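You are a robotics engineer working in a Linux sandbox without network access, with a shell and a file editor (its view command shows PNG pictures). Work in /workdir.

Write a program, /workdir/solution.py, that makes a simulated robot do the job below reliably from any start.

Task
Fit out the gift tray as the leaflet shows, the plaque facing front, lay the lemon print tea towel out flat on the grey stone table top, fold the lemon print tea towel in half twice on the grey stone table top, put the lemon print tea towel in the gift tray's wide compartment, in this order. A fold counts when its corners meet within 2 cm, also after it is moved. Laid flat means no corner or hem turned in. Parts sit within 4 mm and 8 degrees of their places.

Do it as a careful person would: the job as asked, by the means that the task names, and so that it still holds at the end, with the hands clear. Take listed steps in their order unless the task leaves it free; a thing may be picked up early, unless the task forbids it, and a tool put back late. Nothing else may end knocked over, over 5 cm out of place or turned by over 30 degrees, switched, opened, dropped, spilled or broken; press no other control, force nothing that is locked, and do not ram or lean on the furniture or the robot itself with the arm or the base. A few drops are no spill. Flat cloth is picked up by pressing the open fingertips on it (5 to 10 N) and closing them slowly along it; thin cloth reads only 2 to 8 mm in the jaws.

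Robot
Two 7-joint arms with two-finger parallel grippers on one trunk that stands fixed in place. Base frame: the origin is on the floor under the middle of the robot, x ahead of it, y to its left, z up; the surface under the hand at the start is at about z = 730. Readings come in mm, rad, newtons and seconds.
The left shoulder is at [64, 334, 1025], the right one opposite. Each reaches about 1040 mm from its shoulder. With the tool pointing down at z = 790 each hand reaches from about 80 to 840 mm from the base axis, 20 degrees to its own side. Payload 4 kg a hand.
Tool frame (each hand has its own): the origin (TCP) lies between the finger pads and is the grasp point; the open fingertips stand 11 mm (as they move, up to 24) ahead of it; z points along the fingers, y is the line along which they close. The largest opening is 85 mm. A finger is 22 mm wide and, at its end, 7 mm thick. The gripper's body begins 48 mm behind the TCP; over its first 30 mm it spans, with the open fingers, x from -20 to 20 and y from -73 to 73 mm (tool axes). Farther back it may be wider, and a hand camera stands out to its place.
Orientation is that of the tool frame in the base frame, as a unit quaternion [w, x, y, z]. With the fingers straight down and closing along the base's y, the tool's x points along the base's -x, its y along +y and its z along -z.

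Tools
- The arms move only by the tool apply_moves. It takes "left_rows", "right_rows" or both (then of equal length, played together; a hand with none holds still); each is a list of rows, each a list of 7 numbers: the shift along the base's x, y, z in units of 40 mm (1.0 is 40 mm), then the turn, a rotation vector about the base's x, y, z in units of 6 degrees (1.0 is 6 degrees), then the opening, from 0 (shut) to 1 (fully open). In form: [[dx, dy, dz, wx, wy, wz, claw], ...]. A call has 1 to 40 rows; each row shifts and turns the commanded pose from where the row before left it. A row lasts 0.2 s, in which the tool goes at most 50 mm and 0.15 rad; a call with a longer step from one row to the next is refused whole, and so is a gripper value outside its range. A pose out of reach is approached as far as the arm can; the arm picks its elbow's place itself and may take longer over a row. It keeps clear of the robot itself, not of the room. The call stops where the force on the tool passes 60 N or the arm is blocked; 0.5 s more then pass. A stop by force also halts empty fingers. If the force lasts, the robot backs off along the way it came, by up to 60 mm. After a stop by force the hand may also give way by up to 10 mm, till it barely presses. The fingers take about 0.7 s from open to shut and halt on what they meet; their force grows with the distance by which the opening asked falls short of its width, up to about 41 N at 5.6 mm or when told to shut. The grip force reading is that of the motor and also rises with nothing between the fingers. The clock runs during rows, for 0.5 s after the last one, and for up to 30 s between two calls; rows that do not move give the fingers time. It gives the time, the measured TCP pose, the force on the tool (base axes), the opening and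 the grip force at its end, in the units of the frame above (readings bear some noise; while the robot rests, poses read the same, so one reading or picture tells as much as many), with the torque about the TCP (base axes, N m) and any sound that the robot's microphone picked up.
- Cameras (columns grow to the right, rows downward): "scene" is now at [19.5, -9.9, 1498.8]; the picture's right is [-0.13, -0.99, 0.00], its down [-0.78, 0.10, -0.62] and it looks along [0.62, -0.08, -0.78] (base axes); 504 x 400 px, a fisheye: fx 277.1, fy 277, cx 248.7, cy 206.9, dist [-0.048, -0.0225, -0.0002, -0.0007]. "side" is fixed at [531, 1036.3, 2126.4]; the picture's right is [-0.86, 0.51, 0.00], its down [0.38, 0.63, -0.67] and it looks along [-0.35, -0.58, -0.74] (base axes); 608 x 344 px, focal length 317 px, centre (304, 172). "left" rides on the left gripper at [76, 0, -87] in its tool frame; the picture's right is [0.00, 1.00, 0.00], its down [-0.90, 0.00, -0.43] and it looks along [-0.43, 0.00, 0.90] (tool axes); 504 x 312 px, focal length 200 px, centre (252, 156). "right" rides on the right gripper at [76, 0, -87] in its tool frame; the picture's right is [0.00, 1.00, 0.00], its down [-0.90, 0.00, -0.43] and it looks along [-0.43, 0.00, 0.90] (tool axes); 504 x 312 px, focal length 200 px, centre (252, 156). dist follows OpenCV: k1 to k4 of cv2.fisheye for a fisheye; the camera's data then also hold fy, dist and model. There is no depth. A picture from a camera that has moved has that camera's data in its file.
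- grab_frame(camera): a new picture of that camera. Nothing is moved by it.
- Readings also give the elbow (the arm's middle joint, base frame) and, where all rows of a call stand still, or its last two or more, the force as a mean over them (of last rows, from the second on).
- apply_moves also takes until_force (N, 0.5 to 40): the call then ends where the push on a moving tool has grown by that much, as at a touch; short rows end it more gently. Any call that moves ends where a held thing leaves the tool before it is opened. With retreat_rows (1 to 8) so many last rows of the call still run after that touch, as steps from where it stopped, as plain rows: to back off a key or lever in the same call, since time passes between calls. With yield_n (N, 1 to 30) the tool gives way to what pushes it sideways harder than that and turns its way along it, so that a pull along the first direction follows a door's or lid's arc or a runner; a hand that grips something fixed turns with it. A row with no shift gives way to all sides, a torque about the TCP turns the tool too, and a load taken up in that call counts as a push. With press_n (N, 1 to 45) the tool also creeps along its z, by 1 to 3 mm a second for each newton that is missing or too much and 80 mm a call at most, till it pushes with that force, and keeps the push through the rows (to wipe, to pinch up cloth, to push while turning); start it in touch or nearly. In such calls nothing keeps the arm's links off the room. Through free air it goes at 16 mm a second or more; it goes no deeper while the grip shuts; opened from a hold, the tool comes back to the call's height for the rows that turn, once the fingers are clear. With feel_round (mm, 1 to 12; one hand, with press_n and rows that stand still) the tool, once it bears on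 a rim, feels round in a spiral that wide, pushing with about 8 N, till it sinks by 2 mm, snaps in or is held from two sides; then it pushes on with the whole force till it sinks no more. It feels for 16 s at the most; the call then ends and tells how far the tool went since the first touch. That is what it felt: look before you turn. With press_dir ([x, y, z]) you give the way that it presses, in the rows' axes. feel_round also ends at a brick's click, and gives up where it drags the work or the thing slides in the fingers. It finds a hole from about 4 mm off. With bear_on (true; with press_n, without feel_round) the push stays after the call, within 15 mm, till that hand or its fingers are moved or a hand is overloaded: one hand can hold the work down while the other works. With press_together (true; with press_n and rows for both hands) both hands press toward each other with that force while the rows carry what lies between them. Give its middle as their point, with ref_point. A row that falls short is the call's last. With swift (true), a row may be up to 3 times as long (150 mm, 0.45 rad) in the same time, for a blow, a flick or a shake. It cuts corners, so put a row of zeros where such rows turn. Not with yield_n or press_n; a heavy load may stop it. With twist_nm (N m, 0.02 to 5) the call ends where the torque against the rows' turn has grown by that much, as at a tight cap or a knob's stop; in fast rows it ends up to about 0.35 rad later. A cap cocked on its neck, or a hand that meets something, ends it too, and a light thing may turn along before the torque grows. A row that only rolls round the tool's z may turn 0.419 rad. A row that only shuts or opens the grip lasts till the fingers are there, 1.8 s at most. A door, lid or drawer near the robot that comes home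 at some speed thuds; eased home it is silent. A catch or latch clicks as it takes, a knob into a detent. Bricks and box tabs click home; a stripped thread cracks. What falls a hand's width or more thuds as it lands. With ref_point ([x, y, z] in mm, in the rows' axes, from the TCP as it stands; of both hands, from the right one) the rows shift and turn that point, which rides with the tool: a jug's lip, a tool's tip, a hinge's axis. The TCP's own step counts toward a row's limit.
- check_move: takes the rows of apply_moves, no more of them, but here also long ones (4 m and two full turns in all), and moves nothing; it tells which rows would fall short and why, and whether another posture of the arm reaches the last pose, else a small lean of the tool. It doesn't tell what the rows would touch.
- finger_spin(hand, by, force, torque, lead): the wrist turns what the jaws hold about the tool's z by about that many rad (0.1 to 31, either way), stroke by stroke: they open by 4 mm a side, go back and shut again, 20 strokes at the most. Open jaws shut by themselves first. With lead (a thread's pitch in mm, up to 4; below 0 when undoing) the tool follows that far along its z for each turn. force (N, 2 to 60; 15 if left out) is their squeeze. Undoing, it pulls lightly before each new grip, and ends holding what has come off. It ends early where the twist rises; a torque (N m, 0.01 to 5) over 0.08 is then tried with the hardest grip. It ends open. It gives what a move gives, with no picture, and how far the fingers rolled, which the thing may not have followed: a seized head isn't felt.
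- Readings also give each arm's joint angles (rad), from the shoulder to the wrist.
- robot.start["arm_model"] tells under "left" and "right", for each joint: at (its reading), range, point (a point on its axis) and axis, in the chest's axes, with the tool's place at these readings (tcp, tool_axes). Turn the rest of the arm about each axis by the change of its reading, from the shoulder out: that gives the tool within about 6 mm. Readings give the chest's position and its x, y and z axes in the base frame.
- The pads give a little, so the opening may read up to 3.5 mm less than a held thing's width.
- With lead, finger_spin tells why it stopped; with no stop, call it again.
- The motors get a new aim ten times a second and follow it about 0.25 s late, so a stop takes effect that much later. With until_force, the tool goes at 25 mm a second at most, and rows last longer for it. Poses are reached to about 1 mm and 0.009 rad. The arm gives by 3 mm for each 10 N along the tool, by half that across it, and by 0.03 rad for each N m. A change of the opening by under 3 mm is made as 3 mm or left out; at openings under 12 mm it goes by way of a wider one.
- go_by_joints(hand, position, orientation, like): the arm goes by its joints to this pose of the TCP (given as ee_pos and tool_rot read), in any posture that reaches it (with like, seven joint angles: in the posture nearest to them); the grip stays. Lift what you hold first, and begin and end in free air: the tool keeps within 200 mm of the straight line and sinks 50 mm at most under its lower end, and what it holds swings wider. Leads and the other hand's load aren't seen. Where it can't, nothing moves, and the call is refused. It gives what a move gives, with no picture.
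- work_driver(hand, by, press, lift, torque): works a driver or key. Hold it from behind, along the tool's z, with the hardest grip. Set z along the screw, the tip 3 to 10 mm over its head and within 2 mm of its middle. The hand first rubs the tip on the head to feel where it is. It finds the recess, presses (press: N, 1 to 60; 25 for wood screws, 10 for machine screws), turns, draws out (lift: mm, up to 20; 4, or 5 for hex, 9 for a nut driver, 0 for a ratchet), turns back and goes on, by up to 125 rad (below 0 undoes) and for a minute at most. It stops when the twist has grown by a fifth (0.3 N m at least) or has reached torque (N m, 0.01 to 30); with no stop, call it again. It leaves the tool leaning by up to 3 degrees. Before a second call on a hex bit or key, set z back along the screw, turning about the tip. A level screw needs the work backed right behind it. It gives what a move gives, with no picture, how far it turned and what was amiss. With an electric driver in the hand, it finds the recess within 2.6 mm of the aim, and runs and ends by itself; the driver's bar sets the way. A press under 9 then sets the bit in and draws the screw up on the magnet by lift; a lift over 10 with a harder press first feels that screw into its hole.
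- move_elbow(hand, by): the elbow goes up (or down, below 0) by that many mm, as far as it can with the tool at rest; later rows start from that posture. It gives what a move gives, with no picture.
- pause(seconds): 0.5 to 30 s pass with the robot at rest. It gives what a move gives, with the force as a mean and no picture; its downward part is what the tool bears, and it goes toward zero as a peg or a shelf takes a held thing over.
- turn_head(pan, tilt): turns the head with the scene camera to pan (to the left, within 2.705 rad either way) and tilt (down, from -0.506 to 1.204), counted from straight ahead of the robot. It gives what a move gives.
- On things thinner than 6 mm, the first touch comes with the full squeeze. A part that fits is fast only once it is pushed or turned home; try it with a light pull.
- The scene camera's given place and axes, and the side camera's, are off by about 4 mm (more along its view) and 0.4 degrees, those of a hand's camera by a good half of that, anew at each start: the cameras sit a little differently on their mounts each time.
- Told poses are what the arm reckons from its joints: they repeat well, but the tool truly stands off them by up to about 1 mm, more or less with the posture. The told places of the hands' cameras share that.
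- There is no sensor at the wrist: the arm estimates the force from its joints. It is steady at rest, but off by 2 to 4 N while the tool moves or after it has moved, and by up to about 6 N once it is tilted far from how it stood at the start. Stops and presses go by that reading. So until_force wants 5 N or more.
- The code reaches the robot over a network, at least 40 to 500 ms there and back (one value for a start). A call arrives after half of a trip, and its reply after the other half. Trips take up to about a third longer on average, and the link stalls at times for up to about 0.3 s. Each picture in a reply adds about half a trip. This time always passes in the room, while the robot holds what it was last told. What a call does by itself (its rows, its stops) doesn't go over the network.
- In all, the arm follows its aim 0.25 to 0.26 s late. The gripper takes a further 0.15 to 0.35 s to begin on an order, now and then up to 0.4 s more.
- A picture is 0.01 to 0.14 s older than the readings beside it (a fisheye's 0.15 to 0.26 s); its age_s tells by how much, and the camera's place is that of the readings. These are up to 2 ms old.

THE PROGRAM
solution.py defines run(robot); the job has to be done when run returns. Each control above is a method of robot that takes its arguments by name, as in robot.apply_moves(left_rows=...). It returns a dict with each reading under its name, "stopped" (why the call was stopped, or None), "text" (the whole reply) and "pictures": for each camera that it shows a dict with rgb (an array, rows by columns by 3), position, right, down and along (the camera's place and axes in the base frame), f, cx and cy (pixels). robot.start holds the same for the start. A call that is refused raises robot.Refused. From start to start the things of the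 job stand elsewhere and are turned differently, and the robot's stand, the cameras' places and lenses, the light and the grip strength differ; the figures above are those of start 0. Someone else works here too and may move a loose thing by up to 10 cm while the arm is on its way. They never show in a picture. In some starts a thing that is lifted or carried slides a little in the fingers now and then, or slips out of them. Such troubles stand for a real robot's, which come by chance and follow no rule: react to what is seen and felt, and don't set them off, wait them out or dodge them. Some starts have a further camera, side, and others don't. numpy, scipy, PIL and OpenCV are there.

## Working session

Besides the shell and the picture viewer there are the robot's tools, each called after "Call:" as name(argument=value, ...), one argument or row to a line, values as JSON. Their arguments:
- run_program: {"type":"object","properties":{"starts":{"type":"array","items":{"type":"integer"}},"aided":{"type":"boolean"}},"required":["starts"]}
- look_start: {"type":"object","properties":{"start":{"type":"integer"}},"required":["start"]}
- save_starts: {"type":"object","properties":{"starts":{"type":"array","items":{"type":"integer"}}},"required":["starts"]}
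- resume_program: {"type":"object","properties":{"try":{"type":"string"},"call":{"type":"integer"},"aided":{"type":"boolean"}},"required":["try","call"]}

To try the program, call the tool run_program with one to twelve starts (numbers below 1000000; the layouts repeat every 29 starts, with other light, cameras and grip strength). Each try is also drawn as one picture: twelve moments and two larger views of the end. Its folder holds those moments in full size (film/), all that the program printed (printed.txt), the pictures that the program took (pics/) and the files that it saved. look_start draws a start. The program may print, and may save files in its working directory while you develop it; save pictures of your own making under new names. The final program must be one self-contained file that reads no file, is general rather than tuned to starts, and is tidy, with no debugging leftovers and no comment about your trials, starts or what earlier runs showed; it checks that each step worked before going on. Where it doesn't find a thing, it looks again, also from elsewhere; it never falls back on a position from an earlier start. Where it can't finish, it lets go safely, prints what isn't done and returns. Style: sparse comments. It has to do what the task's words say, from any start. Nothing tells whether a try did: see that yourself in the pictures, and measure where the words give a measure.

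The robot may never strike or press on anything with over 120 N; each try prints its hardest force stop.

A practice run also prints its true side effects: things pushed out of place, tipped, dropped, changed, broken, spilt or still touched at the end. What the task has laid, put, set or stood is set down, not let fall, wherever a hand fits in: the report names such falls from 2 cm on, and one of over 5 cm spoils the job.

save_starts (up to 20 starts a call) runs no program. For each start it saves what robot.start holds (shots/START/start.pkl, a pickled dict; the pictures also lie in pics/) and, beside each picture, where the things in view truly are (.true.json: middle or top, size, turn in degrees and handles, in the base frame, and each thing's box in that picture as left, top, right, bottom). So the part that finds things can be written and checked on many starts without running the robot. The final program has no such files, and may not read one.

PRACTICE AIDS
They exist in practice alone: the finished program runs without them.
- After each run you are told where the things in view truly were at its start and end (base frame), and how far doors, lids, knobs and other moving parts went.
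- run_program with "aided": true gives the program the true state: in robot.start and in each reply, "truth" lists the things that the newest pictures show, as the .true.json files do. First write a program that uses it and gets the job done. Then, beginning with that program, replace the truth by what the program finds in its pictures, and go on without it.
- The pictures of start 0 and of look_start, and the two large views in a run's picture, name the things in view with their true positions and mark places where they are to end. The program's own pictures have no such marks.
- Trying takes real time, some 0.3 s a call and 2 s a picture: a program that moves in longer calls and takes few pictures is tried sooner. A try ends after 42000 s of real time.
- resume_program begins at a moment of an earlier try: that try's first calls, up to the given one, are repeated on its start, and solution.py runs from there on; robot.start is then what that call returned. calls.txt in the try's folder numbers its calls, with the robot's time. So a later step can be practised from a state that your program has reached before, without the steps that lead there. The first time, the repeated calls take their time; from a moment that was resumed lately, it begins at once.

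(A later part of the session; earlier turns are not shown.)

```bash
cd /workdir && cat src/h_parts.py src/i_fitter.py exp_head.py x2.py
```

```text
SLIDE, SPIN, FREE = (0, 1), (0, 1, 5), (0, 1, 2, 3, 4, 5)


def lathe(*profile):
    """Pieces (corner points, coloured) of a turned body, from rows of (height, radius, coloured above)."""
    circles = [(np.array([at(r * direction(a), z) for a in range(0, 360, 15)]), shown) for z, r, shown in profile]
    return [(np.vstack([a, b]), shown) for (a, shown), (b, _) in zip(circles, circles[1:])]


def painted(canvas, pic, corner, place, pieces):
    """Draws convex pieces, the nearest last, on a cut-out of a picture that is three times enlarged."""
    canvas, eye = canvas.copy(), place.into(pic["position"])[2]
    uv = (project(pic, place.out([points for points, _ in pieces])) - corner) * 3 + 1
    for k in np.argsort([-abs(points[:, 2].mean() - eye) for points, _ in pieces]):
        cv2.fillConvexPoly(canvas, cv2.convexHull(np.round(16 * uv[k].clip(-3000, 3000)).astype(np.int32)), pieces[k][1], shift=4)
    return canvas


def plaque_print():
    """Spots on the plaque's face and their colours: a lemon, leaves and a word within a dark border."""
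    y, z = grid_of(np.arange(-29, 29.5), np.arange(-16, 29.5)).T
    colours = np.tile([1.0, 0.95, 0.85], (len(y), 1))
    green, yellow = (0.2, 0.45, 0.15), (1.0, 0.85, 0.15)
    for a, b, wide, high, colour in ((-11.5, 7.5, 4, 7, green), (-9.5, 24, 6, 4, green), (9.5, 17, 5, 6, green),
                                     (3.3, 9.5, 7.5, 11.5, yellow), (0, -10, 19, 3, (0.7, 0.68, 0.68))):
        colours[np.hypot((y - a) / wide, (z - b) / high) < 1] = colour
    colours[np.maximum(abs(y), z) == 28] = (0.2, 0.2, 0.4)
    return np.c_[0 * y + 2, y, z], colours - colours.mean(0)


class Part:
    """A thing that goes into the tray. Its frame is at its middle, with z up and a plate's face toward x."""

    def __init__(self, name, colour, half, pieces, grip, seat, seat_yaw=0, lying=90, sunk=(8, INSERT_TOP)):
        self.name, self.colour, self.half, self.pieces = name, colour, np.array(half, float), pieces
        self.grip, self.seat, self.seat_yaw, self.lying = grip * UP, at(seat, sunk[0] + half[2]), seat_yaw, lying
        self.round, self.depth = half[0] == half[1], sunk[1] - sunk[0]
        self.corners = grid_of(*[(-1, 1)] * 3) * self.half

    def resting(self, ground, yaw, lying=False):
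        return Place(ground + min(self.half[0], 19.3) * UP, yaw, self.lying) if lying else Place(ground + self.half[2] * UP, yaw)

    def solid(self, place):
        if self.round and place.tilt < 10:
            return post(place.origin, self.half[0], self.half[2])
        return box(place, -self.half, self.half)

    def across(self, side):
        return 2 * self.half[0 if side % 180 else 1]

    def likeness(self, pic):
        if self.colour not in pic:
            pic[self.colour] = likeness(pic["colour"], self.colour) * pic["free"]
        return pic[self.colour]

    def judge(self, pic, near, tray):
        """A score, up to 1, for how well the part at a place close to this one explains the picture."""
        uv = project(pic, near.out(self.corners + 10 * np.sign(self.corners)))
        size = pic["free"].shape[::-1]
        low, high = np.clip(uv.min(0), 0, size).astype(int), np.clip(uv.max(0), 0, size).astype(int)
        if (high - low).min() < 4:
            return lambda place: 0.0
        seen, free = (image[low[1]:high[1], low[0]:high[0]] for image in (self.likeness(pic), pic["free"]))
        blank = np.zeros(3 * np.array(seen.shape), np.float32)
        if self.round:
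            ring = lathe((0, RING_RADIUS + 2, 1), (0, RING_RADIUS + 2, 1))
            blank = painted(blank, pic, low, tray.inner(at(self.seat, INSERT_TOP)), ring) * seen.repeat(3, 0).repeat(3, 1)

        def score(place):
            drawn = cv2.resize(painted(blank, pic, low, place, self.pieces), seen.shape[::-1], interpolation=cv2.INTER_AREA) * free
            return 1 - ((drawn - seen) ** 2).sum() / (((drawn - behind) ** 2 + (seen - behind) ** 2).sum() + 1e-6)
        behind = blank[1::3, 1::3]
        return score


class Plaque(Part):
    spots, colours = plaque_print()

    def judge(self, pic, near, tray):
        def score(place):
            eye = unit(place.into(pic["position"]))
            uv = project(pic, place.out(self.spots)).astype(np.float32)[None]
            free = cv2.remap(pic["free"], uv, None, cv2.INTER_NEAREST)[0] > 0
            if eye[0] < 0.2 or free.mean() < 0.6:
                return 0.0
            seen = cv2.remap(pic["colour"], uv, None, cv2.INTER_LINEAR)[0, free]
            return float(unit((seen - seen.mean(0)).ravel()) @ unit(self.colours[free].ravel()))
        return score


CUP = lathe((-26, 13, 1), (-14, 15, 1), (3, 18.5, 0), (19, 19.6, 1), (26, 20.3, 1)) + lathe((26, 17.3, 0), (26, 17.3, 0))
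LEMON = lathe((-25, 15, 1), (-13, 16, 1), (-5, 18.7, 1), (3, 19.5, 1), (11, 17.7, 1), (18, 13, 1), (24, 5, 1))
SLAT = [(grid_of((-3, 3), (-133, 133), (-23, 23)), 1)]
DIVIDER = Part("divider", "brown", (3, 133, 23), SLAT, 11, GROOVES, sunk=(TRAY_FLOOR, TRAY_TOP))
PLAQUE = Plaque("plaque", "yellow", (2, 30, 30), [], 22, SLOT, -90)
CANDLE = Part("candle", "orange", (19.5, 19.5, 25), LEMON, 6, RINGS["orange"])
CUPS = [Part(colour + " cup", colour, (20.3, 20.3, 26), CUP, 14, RINGS[colour], lying=79) for colour in ("green", "yellow", "blue")]
PARTS = [DIVIDER, PLAQUE, CANDLE] + CUPS


class Finder(Surveyor):
    """Finds the parts, standing or lying."""

    def ground(self, p):
        """The point of the table, the board or the tray under p."""
        tops = [z for z in (INSERT_TOP, BOARD_TOP, TRAY_FLOOR) if self.room(at(p, self.floor() + z - 0.5), ("tray", "board")) < 0]
        return at(p, self.floor() + max(tops, default=0))

    def fitted(self, pics, part, place, freedom, reach=3.0):
        """The place near this one that explains the pictures best, and its score."""
        judges = [part.judge(pic, place, self.tray) for pic in pics]
        axes = (np.eye(6) * np.repeat([1, 57 / part.half.max()], 3))[list(freedom)]
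        start = np.vstack([np.zeros(len(axes)), reach * np.eye(len(axes))])
        best = minimize(lambda x: -np.mean([judge(place.moved(x @ axes)) for judge in judges]), start[0], method="Nelder-Mead",
                        options=dict(initial_simplex=start, xatol=0.08, fatol=1, maxfev=60 * len(axes)))
        return place.moved(best.x @ axes), -best.fun

    def part_in(self, pic, part):
        """The likeliest place of a part in a picture, and its score."""
        on_table = box(self.table, (-40, -TABLE_HALF, 0), (640, TABLE_HALF + 20, 99))(on_level(pic, pixels(pic), self.floor() + 25)) < 0
        line = 200 / (pic["position"][2] - self.floor())
        found = []
        for blob in blobs(closed((part.likeness(pic) > 0.5) & on_table, (9 if part.round else 2) * line), 12):
            outline = cv2.convexHull(pixels(pic)[blob].astype(np.float32))[:, 0]
            for lying in (False, True):
                level = part.resting(self.ground(on_level(pic, outline.mean(0), self.floor() + 25)), 0, lying).origin[2]
                spots = on_level(pic, outline, level + (0 if lying else 10))
                middle, sides, yaw = cv2.minAreaRect(spots[:, :2].astype(np.float32))
                yaws = [yaw + 90 * (sides[0] > sides[1])] if part is DIVIDER else range(0, 360, 360 if part.round and not lying else 20)
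                places = [part.resting(self.ground(middle), yaw, lying) for yaw in yaws]
                if part is PLAQUE:
                    places = [place.moved(np.r_[at(place.R @ [-2, -3.3, -9.5], 0), 0, 0, 0]) for place in places]
                judge = part.judge(pic, places[0], self.tray)
                found.append(max(((judge(place), place) for place in places), key=lambda f: f[0]))
        found = [self.fitted([pic], part, place, SLIDE if part.round and place.tilt < 10 else SPIN, 5)
                 for _, place in sorted(found, key=lambda f: -f[0])[:6]]
        return max(found, key=lambda f: f[1], default=(None, 0))


FITS = "right"
PITCHES = np.arange(-80, 81, 10)
AHEAD, PLAY = 10.0, 9.0
CARRY_HEIGHT = 160.0


class Holds:
    """What each way to hold a part in one place costs, by pitch and by the side of the camera."""

    def __init__(self, mover, part, place, h=FITS):
        self.part, self.place = part, place
        self.sides = np.arange(0, 360, 15 if part.round else 90)
        self.costs = np.full((len(PITCHES), len(self.sides)), np.inf)
        low = [name for name in mover.solids if name not in ("room", "leaflet")]
        for i, j in np.ndindex(self.costs.shape):
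            p, R = self.pose(i, j)
            opening = part.across(self.sides[j]) + PLAY
            if R[2, 2] < -0.55 and mover.arm[h].strain(p, R) < 1:
                points, radii = mover.arm[h].balls(p, R, opening)
                if (points[:, 2] - radii).min() > mover.floor() + 1:
                    self.costs[i, j] = mover.cost(h, p, R, opening, (part.name,), (0, 70), 5) + (PITCHES[i] / 70) ** 2
            if np.isfinite(self.costs[i, j]):
                self.costs[i, j] += 3 * max(0, 1 - mover.clearance(h, p, R, opening, low) / 18) ** 2

    def pose(self, i, j, place=None, held=AHEAD * UP):
        place = place or self.place
        R = place.R @ tool(self.sides[j], PITCHES[i])
        return place.out(self.part.grip) - R @ held, R


def cheapest(source, target):
    """The cost of the best carry, its pitch, and its side at either end."""
    costs = source.costs[:, :, None] + target.costs[:, None, :]
    if not source.part.round:
        period = 180 if source.part is DIVIDER else 360
        costs += np.where((source.sides[:, None] - target.sides) % period, np.inf, 4 * (source.sides % 180 == 0))
    return costs.min(), *np.unravel_index(costs.argmin(), costs.shape)


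class Fitter(Finder):
    """Brings the parts to their seats, with the right hand."""

    def settle(self, p, R):
        """Takes out what the arm falls short of a pose."""
        self.go(FITS, p, R)
        for _ in range(2):
            if not self.there(FITS, p, R, 0.7, 0.3):
                self.go(FITS, self.aim[FITS][0] + 0.9 * (p - self.pos(FITS)), R @ self.rot(FITS).T @ self.aim[FITS][1])

    def shift(self, by, **options):
        return self.go(FITS, self.aim[FITS][0] + by, **options)

    def seize(self, part, place, across):
        self.grip(FITS, max(across - 5, 0))
        if not max(across - 4.5, 0.8) < self.width(FITS) < across + 3:
            raise Trouble(f"the {part.name} is not in the fingers")
        p, R = self.pose(FITS)
        self.load[FITS] = (place.out(part.corners()) - p) @ R
        self.held = (place.out(part.grip) - p) @ R * [1, 0, 1]

    def pick(self, source, i, j):
        """Tells whether the part was still there."""
        part, across = source.part, source.part.across(source.sides[j])
        p, R = source.pose(i, j)
        opening = across + max([PLAY] + [w for w in (14, 22) if self.clearance(FITS, p, R, across + w, (part.name,)) > 3])
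        self.travel(FITS, p - 40 * R[:, 2], R, self.floor() + CARRY_HEIGHT, opening)
        place = self.part_near(self.frame(FITS), part, source.place)
        if place is None:
            return False
        p, R = source.pose(i, j, place)
        self.settle(p - 32 * R[:, 2], R)
        if self.touch(FITS, self.aim[FITS][0] + 32 * R[:, 2], 12):
            raise Trouble(f"the fingers meet something at the {part.name}")
        self.seize(part, place, across)
        del self.solids[part.name]
        self.shift(24 * UP, step=12)
        return True

    def hover(self, p, R):
        width = self.width(FITS)
        self.travel(FITS, p, R, self.floor() + CARRY_HEIGHT)
        if self.width(FITS) < width - 2.5:
            raise Slipped(FITS)

    def set_down(self, p, R):
        self.hover(p + 18 * UP, R)
        self.touch(FITS, p - 3 * UP, 5)

    def release(self):
        self.grip(FITS, min(self.width(FITS) + PLAY + 1, JAW))
        self.load.pop(FITS, None)
        p, R = self.aim[FITS]
        self.move({FITS: [(p - 34 * R[:, 2], R), (p - 34 * R[:, 2] + 30 * UP, R)]}, step=18)

    def insert(self, target, i, j):
        part = target.part
        p, R = target.pose(i, j, held=self.held)
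        self.hover(p + (part.depth + 40) * UP, R)
        self.hovering(self.frame(FITS), part)
        p, R = target.pose(i, j, self.tray.inner(part.seat, part.seat_yaw), self.held)
        self.settle(p + (part.depth + 10) * UP, R)
        self.touch(FITS, self.aim[FITS][0] - (part.depth + 14) * UP, 6)
        self.note("touch", self.pos(FITS) - p)
        for _ in range(2):
            if self.pos(FITS)[2] > p[2] + 2.5:
                self.play({FITS: [(*self.aim[FITS], self.claw[FITS])] * 5}, press_n=15, press_dir=[0, 0, -1], feel_round=4)
                self.note("felt", self.pos(FITS) - p)
        self.release()

    def bench(self, part, yaw, lying=False):
        """A place in the empty compartment at which a part is set down to be taken anew."""
        return Place(self.tray.out([-46, 0, TRAY_FLOOR + part.half[0 if lying else 2]]), yaw, lying * part.lying)

    def regrip_plan(self, source, seat):
        """The best way to take a plate by its faces with one pitch and to seat it with another."""
        best = (np.inf,)
        for j in np.flatnonzero(source.sides % 180):
            pitches = source.costs[:, j].argmin(), seat.costs[:, j].argmin()
            for yaw in range(0, 360, 20):
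                place = self.bench(source.part, yaw)
                cost = sum(self.cost(FITS, *source.pose(i, j, place), 14, (source.part.name,), (0, 70)) for i in pitches)
                best = min(best, (cost + source.costs[:, j].min() + seat.costs[:, j].min(), *pitches, j, yaw))
        return best

    def advance(self, part, place):
        """Takes a part to its seat, or where it can be taken better."""
        source, seat = Holds(self, part, place), Holds(self, part, self.tray.inner(part.seat, part.seat_yaw))
        if part.round and place.tilt:
            return self.stand_up(source)
        cost, i, j, k = cheapest(source, seat)
        detour = (np.inf,) if part.round or place.tilt or cost < 2 else self.regrip_plan(source, seat)
        self.planned(part, cost, i, j, k, detour)
        if detour[0] + 1.5 < cost:
            _, first, second, j, yaw = detour
            bench = self.bench(part, yaw)
            if self.pick(source, first, j):
                self.set_down(*source.pose(first, j, bench, self.held))
                bench.origin[:2] = (self.pos(FITS) + self.rot(FITS) @ self.held)[:2]
                self.grip(FITS, 13)
                self.settle(*source.pose(second, j, bench))
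                self.seize(part, bench, 2 * part.half[0])
                self.insert(seat, second, j)
        elif np.isinf(cost):
            raise Trouble(f"the {part.name} cannot be reached")
        elif self.pick(source, i, j):
            self.insert(seat, i, k)

    def stand_up(self, source):
        """A part that lies with its foot toward the arm is first laid the other way round."""
        part = source.part
        target = Holds(self, part, self.bench(part, 0))
        if cheapest(source, target)[0] > 3.5 and norm(source.place.origin - target.place.origin) > 60:
            target = Holds(self, part, self.bench(part, self.arm[FITS].azimuth(target.place.origin) + 180, True))
        cost, i, j, k = cheapest(source, target)
        self.planned(part, cost, i, j, k, ("tilt", target.place.tilt))
        if np.isinf(cost):
            raise Trouble(f"the {part.name} cannot be stood up")
        if self.pick(source, i, j):
            self.set_down(*target.pose(i, k, held=self.held))
            self.release()
import time,pickle
LOG=[]; TRUTH={}
_call=Rig.call
OUT=open('out.txt','w')
def P(*a): print(*a,file=OUT,flush=True)
def call(self,name,**a):
    t=time.time(); r=_call(self,name,**a)
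    for o in r.get('truth') or []: TRUTH[o['name']]=o
    LOG.append((name,a,{k:v for k,v in r.items() if k!='pictures'},time.time()-t))
    if name=='grab_frame': pickle.dump(LOG,open('log.pkl','wb'))
    odd=[l[:130] for l in r['text'].split('\n') if 'short' in l or ('stopped' in l and 'as was asked' not in l)]
    if odd and name!='check_move': P('  !',len(LOG),odd)
    return r
Rig.call=call
def thing(g,n):
    for o in g.robot.start.get('truth') or []: TRUTH.setdefault(o['name'],o)
    for t in TRUTH.values():
        if n in t['name']: return t
NAMES={'divider':'tray divider','plaque':'gift plaque','candle':'citrus candle','green cup':'green gift cup','yellow cup':'yellow gift cup','blue cup':'blue gift cup'}
def err(a,b): return np.r_[b.into(a.origin)[:2],wrap(a.yaw-b.yaw)].round(1).tolist() if a is not None else None
def plc(o): return Place(at(o['centre'],730),o['yaw'])
def true_place(g,part):
    o=thing(g,NAMES[part.name]); return Place(o['centre'],o['yaw']-(90 if part is PLAQUE else 0),o['tilt'] if o['tilt']>10 else 0)
def L(v,n=1): return np.round(v,n).tolist()
T0=time.time()
def guarded(f):
    def run(robot):
        try: f(robot)
        except Exception:
            import traceback; P(traceback.format_exc()[-450:])
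        pickle.dump(LOG,open('log.pkl','wb'))
    return run
class X(Fitter):
    def note(s,m,v): P('   ',m,L(v@s.tray.R),'w',s.width('right'),'c',len(LOG))
    def part_near(s,pic,part,place):
        q=true_place(s,part); LOG[-1][2]['tag']=('near',part.name,place)
        if norm(q.origin-place.origin)>4: P('    MOVED',L(q.origin-place.origin)); return None
        return place
    def planned(s,part,c,i,j,k,d): P(part.name,'cost %.1f'%c,PITCHES[i],j,k,[x if isinstance(x,str) else round(float(x),1) for x in d],'t',s.now['time'])
    def hovering(s,pic,part):
        LOG[-1][2]['tag']=('hover',part.name,s.held,s.tray)
        pl,_,fits=s.tray_near(pic,s.tray); P('    hover tray',err(pl,s.tray),L(fits.mean(),2))
        if fits.mean()>.3: s.set_tray(pl)
_dump=pickle.dump
def dump(o,f):
    for e in o:
        if 'tag' in e[2]: e[2]['tag']=tuple((x.origin,x.yaw,x.tilt) if isinstance(x,Place) else x for x in e[2]['tag'])
    _dump(o,f)
pickle.dump=dump
@guarded
def run(robot):
    g=X(robot); g.survey(); LOG[-1][2]['mount']=g.mount
    T=thing(g,'table top'); y=T['yaw']-90
    P('table',err(g.table,Place(at(T['top'],730)-400*direction(y),y)),'leaflet',err(g.leaflet,plc(thing(g,'leaflet'))),'tray',err(g.tray,plc(thing(g,'wooden gift'))),'mount',L(g.mount,2),'t',g.now['time'])
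    g.find_board(); P('board',err(g.board,plc(thing(g,'cup board'))))
    def where(p):
        q=true_place(g,p); n={DIVIDER:g.board.inner([60,0,31]),PLAQUE:g.board.inner([-27.6,121.5,38],-90)}.get(p,q)
        return n if norm(n.origin-q.origin)<5 else q
    for p in PARTS: g.solids[p.name]=[p.solid(where(p))]
    for part in PARTS:
        for attempt in range(4):
            pl=where(part); g.solids[part.name]=[part.solid(pl)]
            try:
                if part is PLAQUE: g.look('right',pl.origin,190,yaws=[pl.yaw+180+d for d in (0,20,-20,40,-40)],pitch=50); LOG[-1][2]['tag']=('face',)
                g.advance(part,pl)
            except Trouble as e:
                P('  trouble',repr(e),g.width('right'),'at',L(g.table.into(g.pos('right')),0)); g.release(); g.overview(g.table.into(g.pos('right'))[1]); LOG[-1][2]['tag']=('lost',part.name)
            pic=g.look('right',g.tray.out([60,0,18]),280); LOG[-1][2]['tag']=('after',part.name); q,_,fits=g.tray_near(pic,g.tray)
            o=thing(g,NAMES[part.name]); d=plc(thing(g,'wooden gift')).into(o['centre'])-part.seat; P('    after tray',err(q,g.tray),L(fits.mean(),2),'result',L(d),o['tilt'])
            if fits.mean()>.4: g.set_tray(q)
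            else: g.find_tray()
            g.solids[part.name]=[part.solid(true_place(g,part))]
            if norm(d)<4 or (o['tilt']>10 and not part.round): break
    if T['top'][1]>-120:
        R=tool(g.table.yaw,0,0)@turn([1,0,0],35); R=R if g.table.into(g.table.origin+R[:,2])[1]<0 else tool(g.table.yaw)@turn([1,0,0],-35)
        g.travel('right',g.table.out([250,-540,150]),R,900,0); hit=g.touch('right',g.table.out([250,-640,150]),5); b,r=g.arm['right'].balls(*g.pose('right'),0)
        P('wall',hit,L((g.table.into(b)[:,1]-r).min()))
    P('t',g.now['time'],'real %.0f'%(time.time()-T0))
```

```bash
cd /workdir && cat src/t_cloth.py src/v_fold.py
```

```text
LONG, SHORT = 450.0, 320.0
HEM = 13.0
STITCH = 3.0


def left_of(d):
    return np.cross(UP, d)


def unburnt(pic):
    """The picture with what is too bright for the camera counted as very bright."""
    colour = pic["colour"].copy()
    burnt = pic["rgb"][..., :2].min(-1) >= 249
    colour[burnt] *= np.maximum(1.35 / colour[burnt, :1], 1)
    return dict(pic, colour=colour)


def near(mask, pixels_off):
    return cv2.distanceTransform((~mask).astype(np.uint8), cv2.DIST_L2, 5) <= pixels_off


def cloth_mask(colour, usable, step):
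    """The towel and its stripe. Where glare takes the cream away, cloth is what is lighter than the table nearby."""
    light, yellow, red = tints(colour, 0.7)
    cream = opened((yellow > 0.13) & (red < 0.045) & (light > 0.3) & usable, 1)
    lemon = opened((yellow > 0.45) & (red < 0.03 + 0.08 * yellow) & usable, 1)
    bare = (usable & ~near(cream | (yellow < -0.16), 35 / step) & (light > 0.6)).astype(np.float32)
    ground = cv2.GaussianBlur(colour[..., 0] * bare, (0, 0), 25 / step) + 1e-4
    ground /= cv2.GaussianBlur(bare, (0, 0), 25 / step) + 1e-4
    bright = (colour[..., 0] > 1.13 * np.maximum(ground, 1)) & usable
    around = cv2.morphologyEx(colour[..., 0], cv2.MORPH_CLOSE, disc(9 / step))
    stripe = (yellow < 0.03) & (colour[..., 0] < 0.72 * around) & closed(cream | bright, 9 / step)
    stripe |= (yellow < -0.2) & usable & near(cream | bright, 7 / step)
    glare = bright & (near(stripe, 11 / step) | near(lemon, 24 / step))
    parts = [b for b in blobs(closed(cream | stripe | lemon | glare, 2)) if (b & lemon).sum() > 300 / step ** 2]
    if not parts:
        raise Trouble("the towel is not in view")
    mask = opened(ndimage.binary_fill_holes(parts[0]), 2)
    return mask, stripe & mask


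def outline_of(sheet, mask):
    """Evenly spaced points round a mask, with the mask to their left."""
    rim = max(cv2.findContours(mask.astype(np.uint8), cv2.RETR_EXTERNAL, cv2.CHAIN_APPROX_NONE)[0], key=len)
    line = sheet.point(ndimage.gaussian_filter1d(rim[:, 0, ::-1].astype(float), 1.5, axis=0, mode="wrap"))
    if np.cross(line, np.roll(line, -1, 0))[:, 2].sum() < 0:
        line = line[::-1]
    line = np.vstack([line, line[:1]])
    arc = np.r_[0, np.cumsum(np.linalg.norm(np.diff(line, axis=0), axis=1))]
    return np.stack([np.interp(np.arange(0, arc[-1], STITCH), arc, line[:, i]) for i in range(3)], 1)


class Nook:
    """A point of the outline with the ways onward and back from it; true for a corner of the towel itself."""

    def __init__(self, index, tip, onward, back, true):
        self.index, self.tip, self.onward, self.back, self.true = index, tip, onward, back, true
        self.inward = unit(onward + back + 0.2 * left_of(onward - back))


class Side:
    """A stretch of hem on the outline, with the cloth to its left."""

    def __init__(self, first, last, length):
        self.first, self.last, self.length = first, last, length
        self.corners = first.true + last.true
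        self.short = length < SHORT + 25 and self.corners == 2


class Cloth:
    """The towel as it shows from above: its outline, where that is a hem with its blue stripe, and its corners."""

    def __init__(self, sheet, colour, seen, allowed):
        self.sheet, self.colour, self.seen = sheet, colour, seen
        self.mask, self.stripe = cloth_mask(colour, seen & allowed, sheet.step)
        self.area = self.mask.sum() * sheet.step ** 2
        self.middle = sheet.points[self.mask].mean(0)
        self.depth = cv2.distanceTransform(self.mask.astype(np.uint8), cv2.DIST_L2, 5) * sheet.step
        self.outline = outline_of(sheet, self.mask)
        way = unit(self.shifted(4) - self.shifted(-4))
        inside = self.outline + np.arange(5, 22, 1.5)[:, None, None] * left_of(way)
        striped = sheet.sample(self.stripe, inside).max(0) > 0.4
        self.hemmed = ndimage.uniform_filter1d(striped.astype(float), 11, mode="wrap") > 0.55
        a, b = unit(self.outline - self.shifted(-13)), unit(self.shifted(13) - self.outline)
        self.bend = np.degrees(np.arctan2(np.cross(a, b)[:, 2], (a * b).sum(1)))
        peaks = (self.bend > 52) & (self.bend == ndimage.maximum_filter1d(self.bend, 41, mode="wrap"))
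        self.tips = [self.nook_at(k, True) for k in np.flatnonzero(peaks)]
        self.corners = [nook for nook in self.tips if nook.true]

    def shifted(self, count):
        return np.roll(self.outline, -count, 0)

    def nook_at(self, k, peak=False):
        n, runs = len(self.outline), (np.arange(3, 24), -np.arange(3, 24))
        ways = [unit(self.outline[(k + run[15:]) % n].mean(0) - self.outline[(k + run[:5]) % n].mean(0)) for run in runs]
        true = peak and min(self.hemmed[(k + run) % n].mean() for run in runs) > 0.7
        return Nook(k, self.outline[k], *ways, bool(true))

    def nook(self, score):
        """The tip at the point of the outline that scores highest."""
        k = int(np.argmax(score))
        tip = min(self.tips, key=lambda nook: norm(nook.tip - self.outline[k]), default=None)
        return tip if tip and norm(tip.tip - self.outline[k]) < 25 else self.nook_at(k)

    def best_tip(self, score):
        """The tip that scores highest; a corner of the towel that lies clear of other layers counts for more."""
        def worth(nook):
            clear = self.bend[(nook.index + np.arange(-22, 23)) % len(self.bend)].min() > -40
            return score[nook.index] + nook.true * (25 + 90 * clear)
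        return max(self.corners + [self.nook(score)], key=worth)

    def sides(self):
        """The hems that run from a corner to the next one, or as far as they show."""
        n, found = len(self.outline), []
        for corner in self.corners:
            for sense in (1, -1):
                ahead = (corner.index + sense * np.arange(8, int(1.05 * LONG / STITCH))) % n
                ends = ~self.hemmed[ahead] | (self.bend[ahead] < -45) | np.isin(ahead, [t.index for t in self.tips])
                if ends.any():
                    k = ahead[ends.argmax()]
                    end = self.nook(np.arange(n) == k)
                    if sense > 0 or not end.true:
                        pair = (corner, end)[::sense]
                        found.append(Side(*pair, (pair[1].index - pair[0].index) % n * STITCH))
        return [side for side in found if side.length > 220 and norm(side.last.tip - side.first.tip) > 0.8 * side.length]

    def room_for(self, nook, closing, opening, margin=2.0):
        """The point nearest to a tip at which both open fingertips stand on the cloth, or None."""
        grid = np.stack(np.meshgrid(np.arange(-90, 91, 2.0), np.arange(-90, 91, 2.0), [0.0]), -1).reshape(-1, 3)
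        feet = np.array([s * (opening / 2 + 6) * closing + t * 9 * left_of(closing) for s in (-1, 1) for t in (-1, 1)])
        depth = self.sheet.sample(self.depth, nook.tip + grid[:, None] + feet).min(1)
        far = np.where(depth > margin, np.linalg.norm(grid, axis=1), np.inf)
        return nook.tip + grid[far.argmin()] if far.min() < np.inf else None

    def box(self):
        """The least rectangle round the outline: its frame, with y the axis nearer to the base's y, and its size."""
        middle, size, angle = cv2.minAreaRect(self.outline[:, :2].astype(np.float32))
        quarters = int(round(angle / 90))
        return Place(at(middle, self.middle[2]), angle - 90 * quarters), np.roll(size, quarters)

    def blunt(self, corner):
        """How far a corner stays behind the point where its two hems would meet."""
        n = len(self.outline)
        a, b = (self.outline[(corner.index + run) % n].mean(0) for run in (np.arange(8, 24), -np.arange(8, 24)))
        normals = np.array([left_of(corner.onward), left_of(corner.back)])[:, :2]
        meet = np.linalg.lstsq(normals, [normals[0] @ a[:2], normals[1] @ b[:2]], rcond=None)[0]
        return float((corner.tip[:2] - meet) @ corner.inward[:2])

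    def lies_flat(self):
        if len(self.corners) != 4 or self.hemmed.mean() < 0.98 or self.area < 0.92 * LONG * SHORT:
            return False
        sides = sorted(norm(a.tip - b.tip) for a, b in zip(self.corners, self.corners[1:] + self.corners[:1]))
        return min(np.divide(sides, [SHORT, SHORT, LONG, LONG])) > 0.9 and max(map(self.blunt, self.corners)) < 10


class Folder(Spreader):
    """Folds the spread towel: lifted along its middle line, the halves hang evenly and are laid down together."""

    def best_pinch(self, h, point, closing, opening):
        options = [(*self.pinch_cost(h, point, yaw, opening), yaw) for yaw in heading(closing) + np.array([90, -90])]
        cost, pose, yaw = min(options, key=lambda o: o[0] + (wrap(o[2] - self.arm[h].azimuth(point)) / 140) ** 4)
        if cost == np.inf:
            raise Trouble(f"the {h} hand does not reach the towel")
        return pose

    def fold_ways(self, tips, yaws, top, lay, hang):
        """From the pinches at both ends of the fold up to the hang over top, and down till the fold lies along the y axis of lay."""
        line, middle = tips["left"] - tips["right"], (tips["left"] + tips["right"]) / 2
        first, last = (wrap(2 * (place.yaw - self.bed.yaw)) / 2 + wrap(self.bed.yaw + 90 - heading(line)) for place in (top, lay))
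        run = norm(lay.origin - top.origin)
        stops = [(middle + t * (top.origin - middle), rise * (hang + 55), t * first)
                 for t, rise in [(0.03, 0.5), (0.15, 0.85), (0.3, 1), (0.5, 1), (0.7, 1), (0.85, 1), (0.95, 1), (0.99, 1)] + [(1, 1)] * 8]
        stops += [(top.origin + ahead / run * (lay.origin - top.origin), height, first + ahead / run * (last - first))
                  for ahead, height in self.drape(0, run, hang)]
        return {h: [(at(centre + SIDE[h] * turn(UP, swing) @ line / 2, self.floor() + height), yaws[h] + swing)
                    for centre, height, swing in stops] for h in HANDS}

    def fold_plan(self, tips, lays, hang, opening):
        best, ridge = (np.inf, None, None, None), heading(tips["left"] - tips["right"])
        for pair in ((180, 0), (0, 180), (180, 180), (0, 0)):
            yaws = dict(zip(HANDS, ridge + np.array(pair)))
            pinches = {h: self.pinch_cost(h, tips[h], yaws[h], opening, aside(tips[h], tips[other(h)])) for h in HANDS}
            gap = self.apart({h: pose for h, (_, pose) in pinches.items()})
            for rank, (top, lay) in enumerate(lays if gap > 20 else []):
                cost = sum(cost for cost, _ in pinches.values()) + rank / 2 + 2 * max(0, 1 - gap / 60)
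                if cost < best[0]:
                    ways = self.fold_ways(tips, yaws, top, lay, hang - opening / 2)
                    best = min(best, (cost + self.way_cost(ways), pinches, ways, lay), key=lambda plan: plan[0])
        return best

    def fold(self, tips, lays, hang, opening, least, force):
        """Folds along the line between two points; gives the frame of the new fold, or None if a pinch misses."""
        cost, pinches, ways, lay = self.fold_plan(tips, lays, hang, opening)
        if cost == np.inf:
            raise Trouble("the hands do not reach the fold")
        for h in HANDS[::-1]:
            if self.pinch(h, pinches[h][1], opening, force=force) < least:
                self.let_go([o for o in HANDS if self.width(o) < 20], opening, dict.fromkeys(HANDS, 0))
                return None
        self.carry(ways, 24)
        self.let_go(HANDS, 26)
        return lay

    def first_lays(self):
        top = Place(self.bed.out([self.run_out - 10, 0, 0]), self.bed.yaw)
        lays = [Place(self.bed.out([40 - self.run_out + 210 * np.sin(np.radians(a)), 28, 0]), self.bed.yaw + 180 - a)
                for a in (28, 22, 34, 40, 15)]
        next_cost = lambda lay: self.fold_plan({h: lay.out([SIDE[h] * 64 - 55, 0, 0]) for h in HANDS}, self.second_lays(), LONG / 2, 60)[0]
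        return [(top, lay) for lay in sorted(lays, key=lambda lay: max(next_cost(lay), 0.9))]

    def second_lays(self):
        return [tuple(Place(self.bed.out([sense * u, v, 0]), self.bed.yaw + 90 - 90 * sense) for u in (15 - self.run_out, 120))
                for v in (110, 60) for sense in (-1, 1)]

    def first_fold(self, cloth, opening=50.0):
        """Lengthwise; the strip is laid down at a slant, so that both hands reach its middle."""
        corners = sorted((nook.tip for nook in cloth.corners), key=lambda tip: -self.bed.into(tip)[1])
        ends, middle = [np.mean(corners[:2], 0), np.mean(corners[2:], 0)], np.mean(corners, 0)
        tips = {h: end + 15 * unit(middle - end) for h, end in zip(HANDS, ends)}
        return self.fold(tips, self.first_lays(), SHORT / 2, opening, 1.5, 7)

    def second_fold(self, cloth, opening=60.0, force=9.0):
        frame, size = cloth.box()
        across = frame.R[:, np.argmin(size)]
        across = across * np.sign(across @ (self.bed.R @ [-1, 1, 0]))
        tips = {h: frame.origin + SIDE[h] * (size.min() / 2 - 16) * across for h in HANDS}
        return self.fold(tips, self.second_lays(), LONG / 2, opening, 1.5, force)

    def put_in_tray(self, cloth, lay, opening=56.0, force=9.0):
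        """Pinches the pack at its last fold and drapes it along the wide compartment."""
        frame, size = cloth.box()
        ahead = frame.R[:, 0] * np.sign(frame.R[:, 0] @ lay.R[:, 0])
        line = cloth.outline - frame.origin
        edge = (line @ ahead)[abs(line @ frame.R[:, 1]) < 14].max()
        point = frame.origin + (edge - opening / 2 - 10) * ahead
        pose = self.best_pinch("right", point, ahead, opening)
        slide = -opening / 2 * np.sign(direction(split(pose[1])[0] + 90) @ ahead)
        if self.pinch("right", pose, opening, slide, force) < 1.5:
            self.let_go(["right"], opening, {"right": slide})
            return False
        p, yaw = self.tip("right"), self.yaw("right")
        hang, options = size[0] / 2 + (p - frame.origin) @ ahead, []
        for sense in (1, -1):
            lay = Place(self.tray.out([-45, 0, 6]), self.tray.yaw + 90 * sense)
            end = hang - LONG / 4 + 2
            start = -LONG / 4 - 14
            top = lay.out([start, 0, hang + 70])
            swing = self.swing("right", p, yaw, top, yaw + lay.yaw - heading(ahead))
            off = abs(wrap(swing - lay.yaw + heading(ahead)))
            way = [(p - 0.3 * hang * ahead + 0.6 * hang * UP, yaw), (p - 0.6 * hang * ahead + (hang + 90) * UP, yaw)]
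            way += [(at(way[1][0] + t * (top - way[1][0]), way[1][0][2]), yaw + t * swing) for t in (0.33, 0.67, 1)]
            way += [(top, yaw + swing)] * 8 + [(lay.out([a, 0, z]), yaw + swing) for a, z in self.drape(start, end, hang)]
            options.append((self.way_cost({"right": way}) + off / 5, way))
        self.carry({"right": min(options, key=lambda o: o[0])[1]}, 24)
        self.let_go(["right"], opening, {"right": slide})
        return True
```

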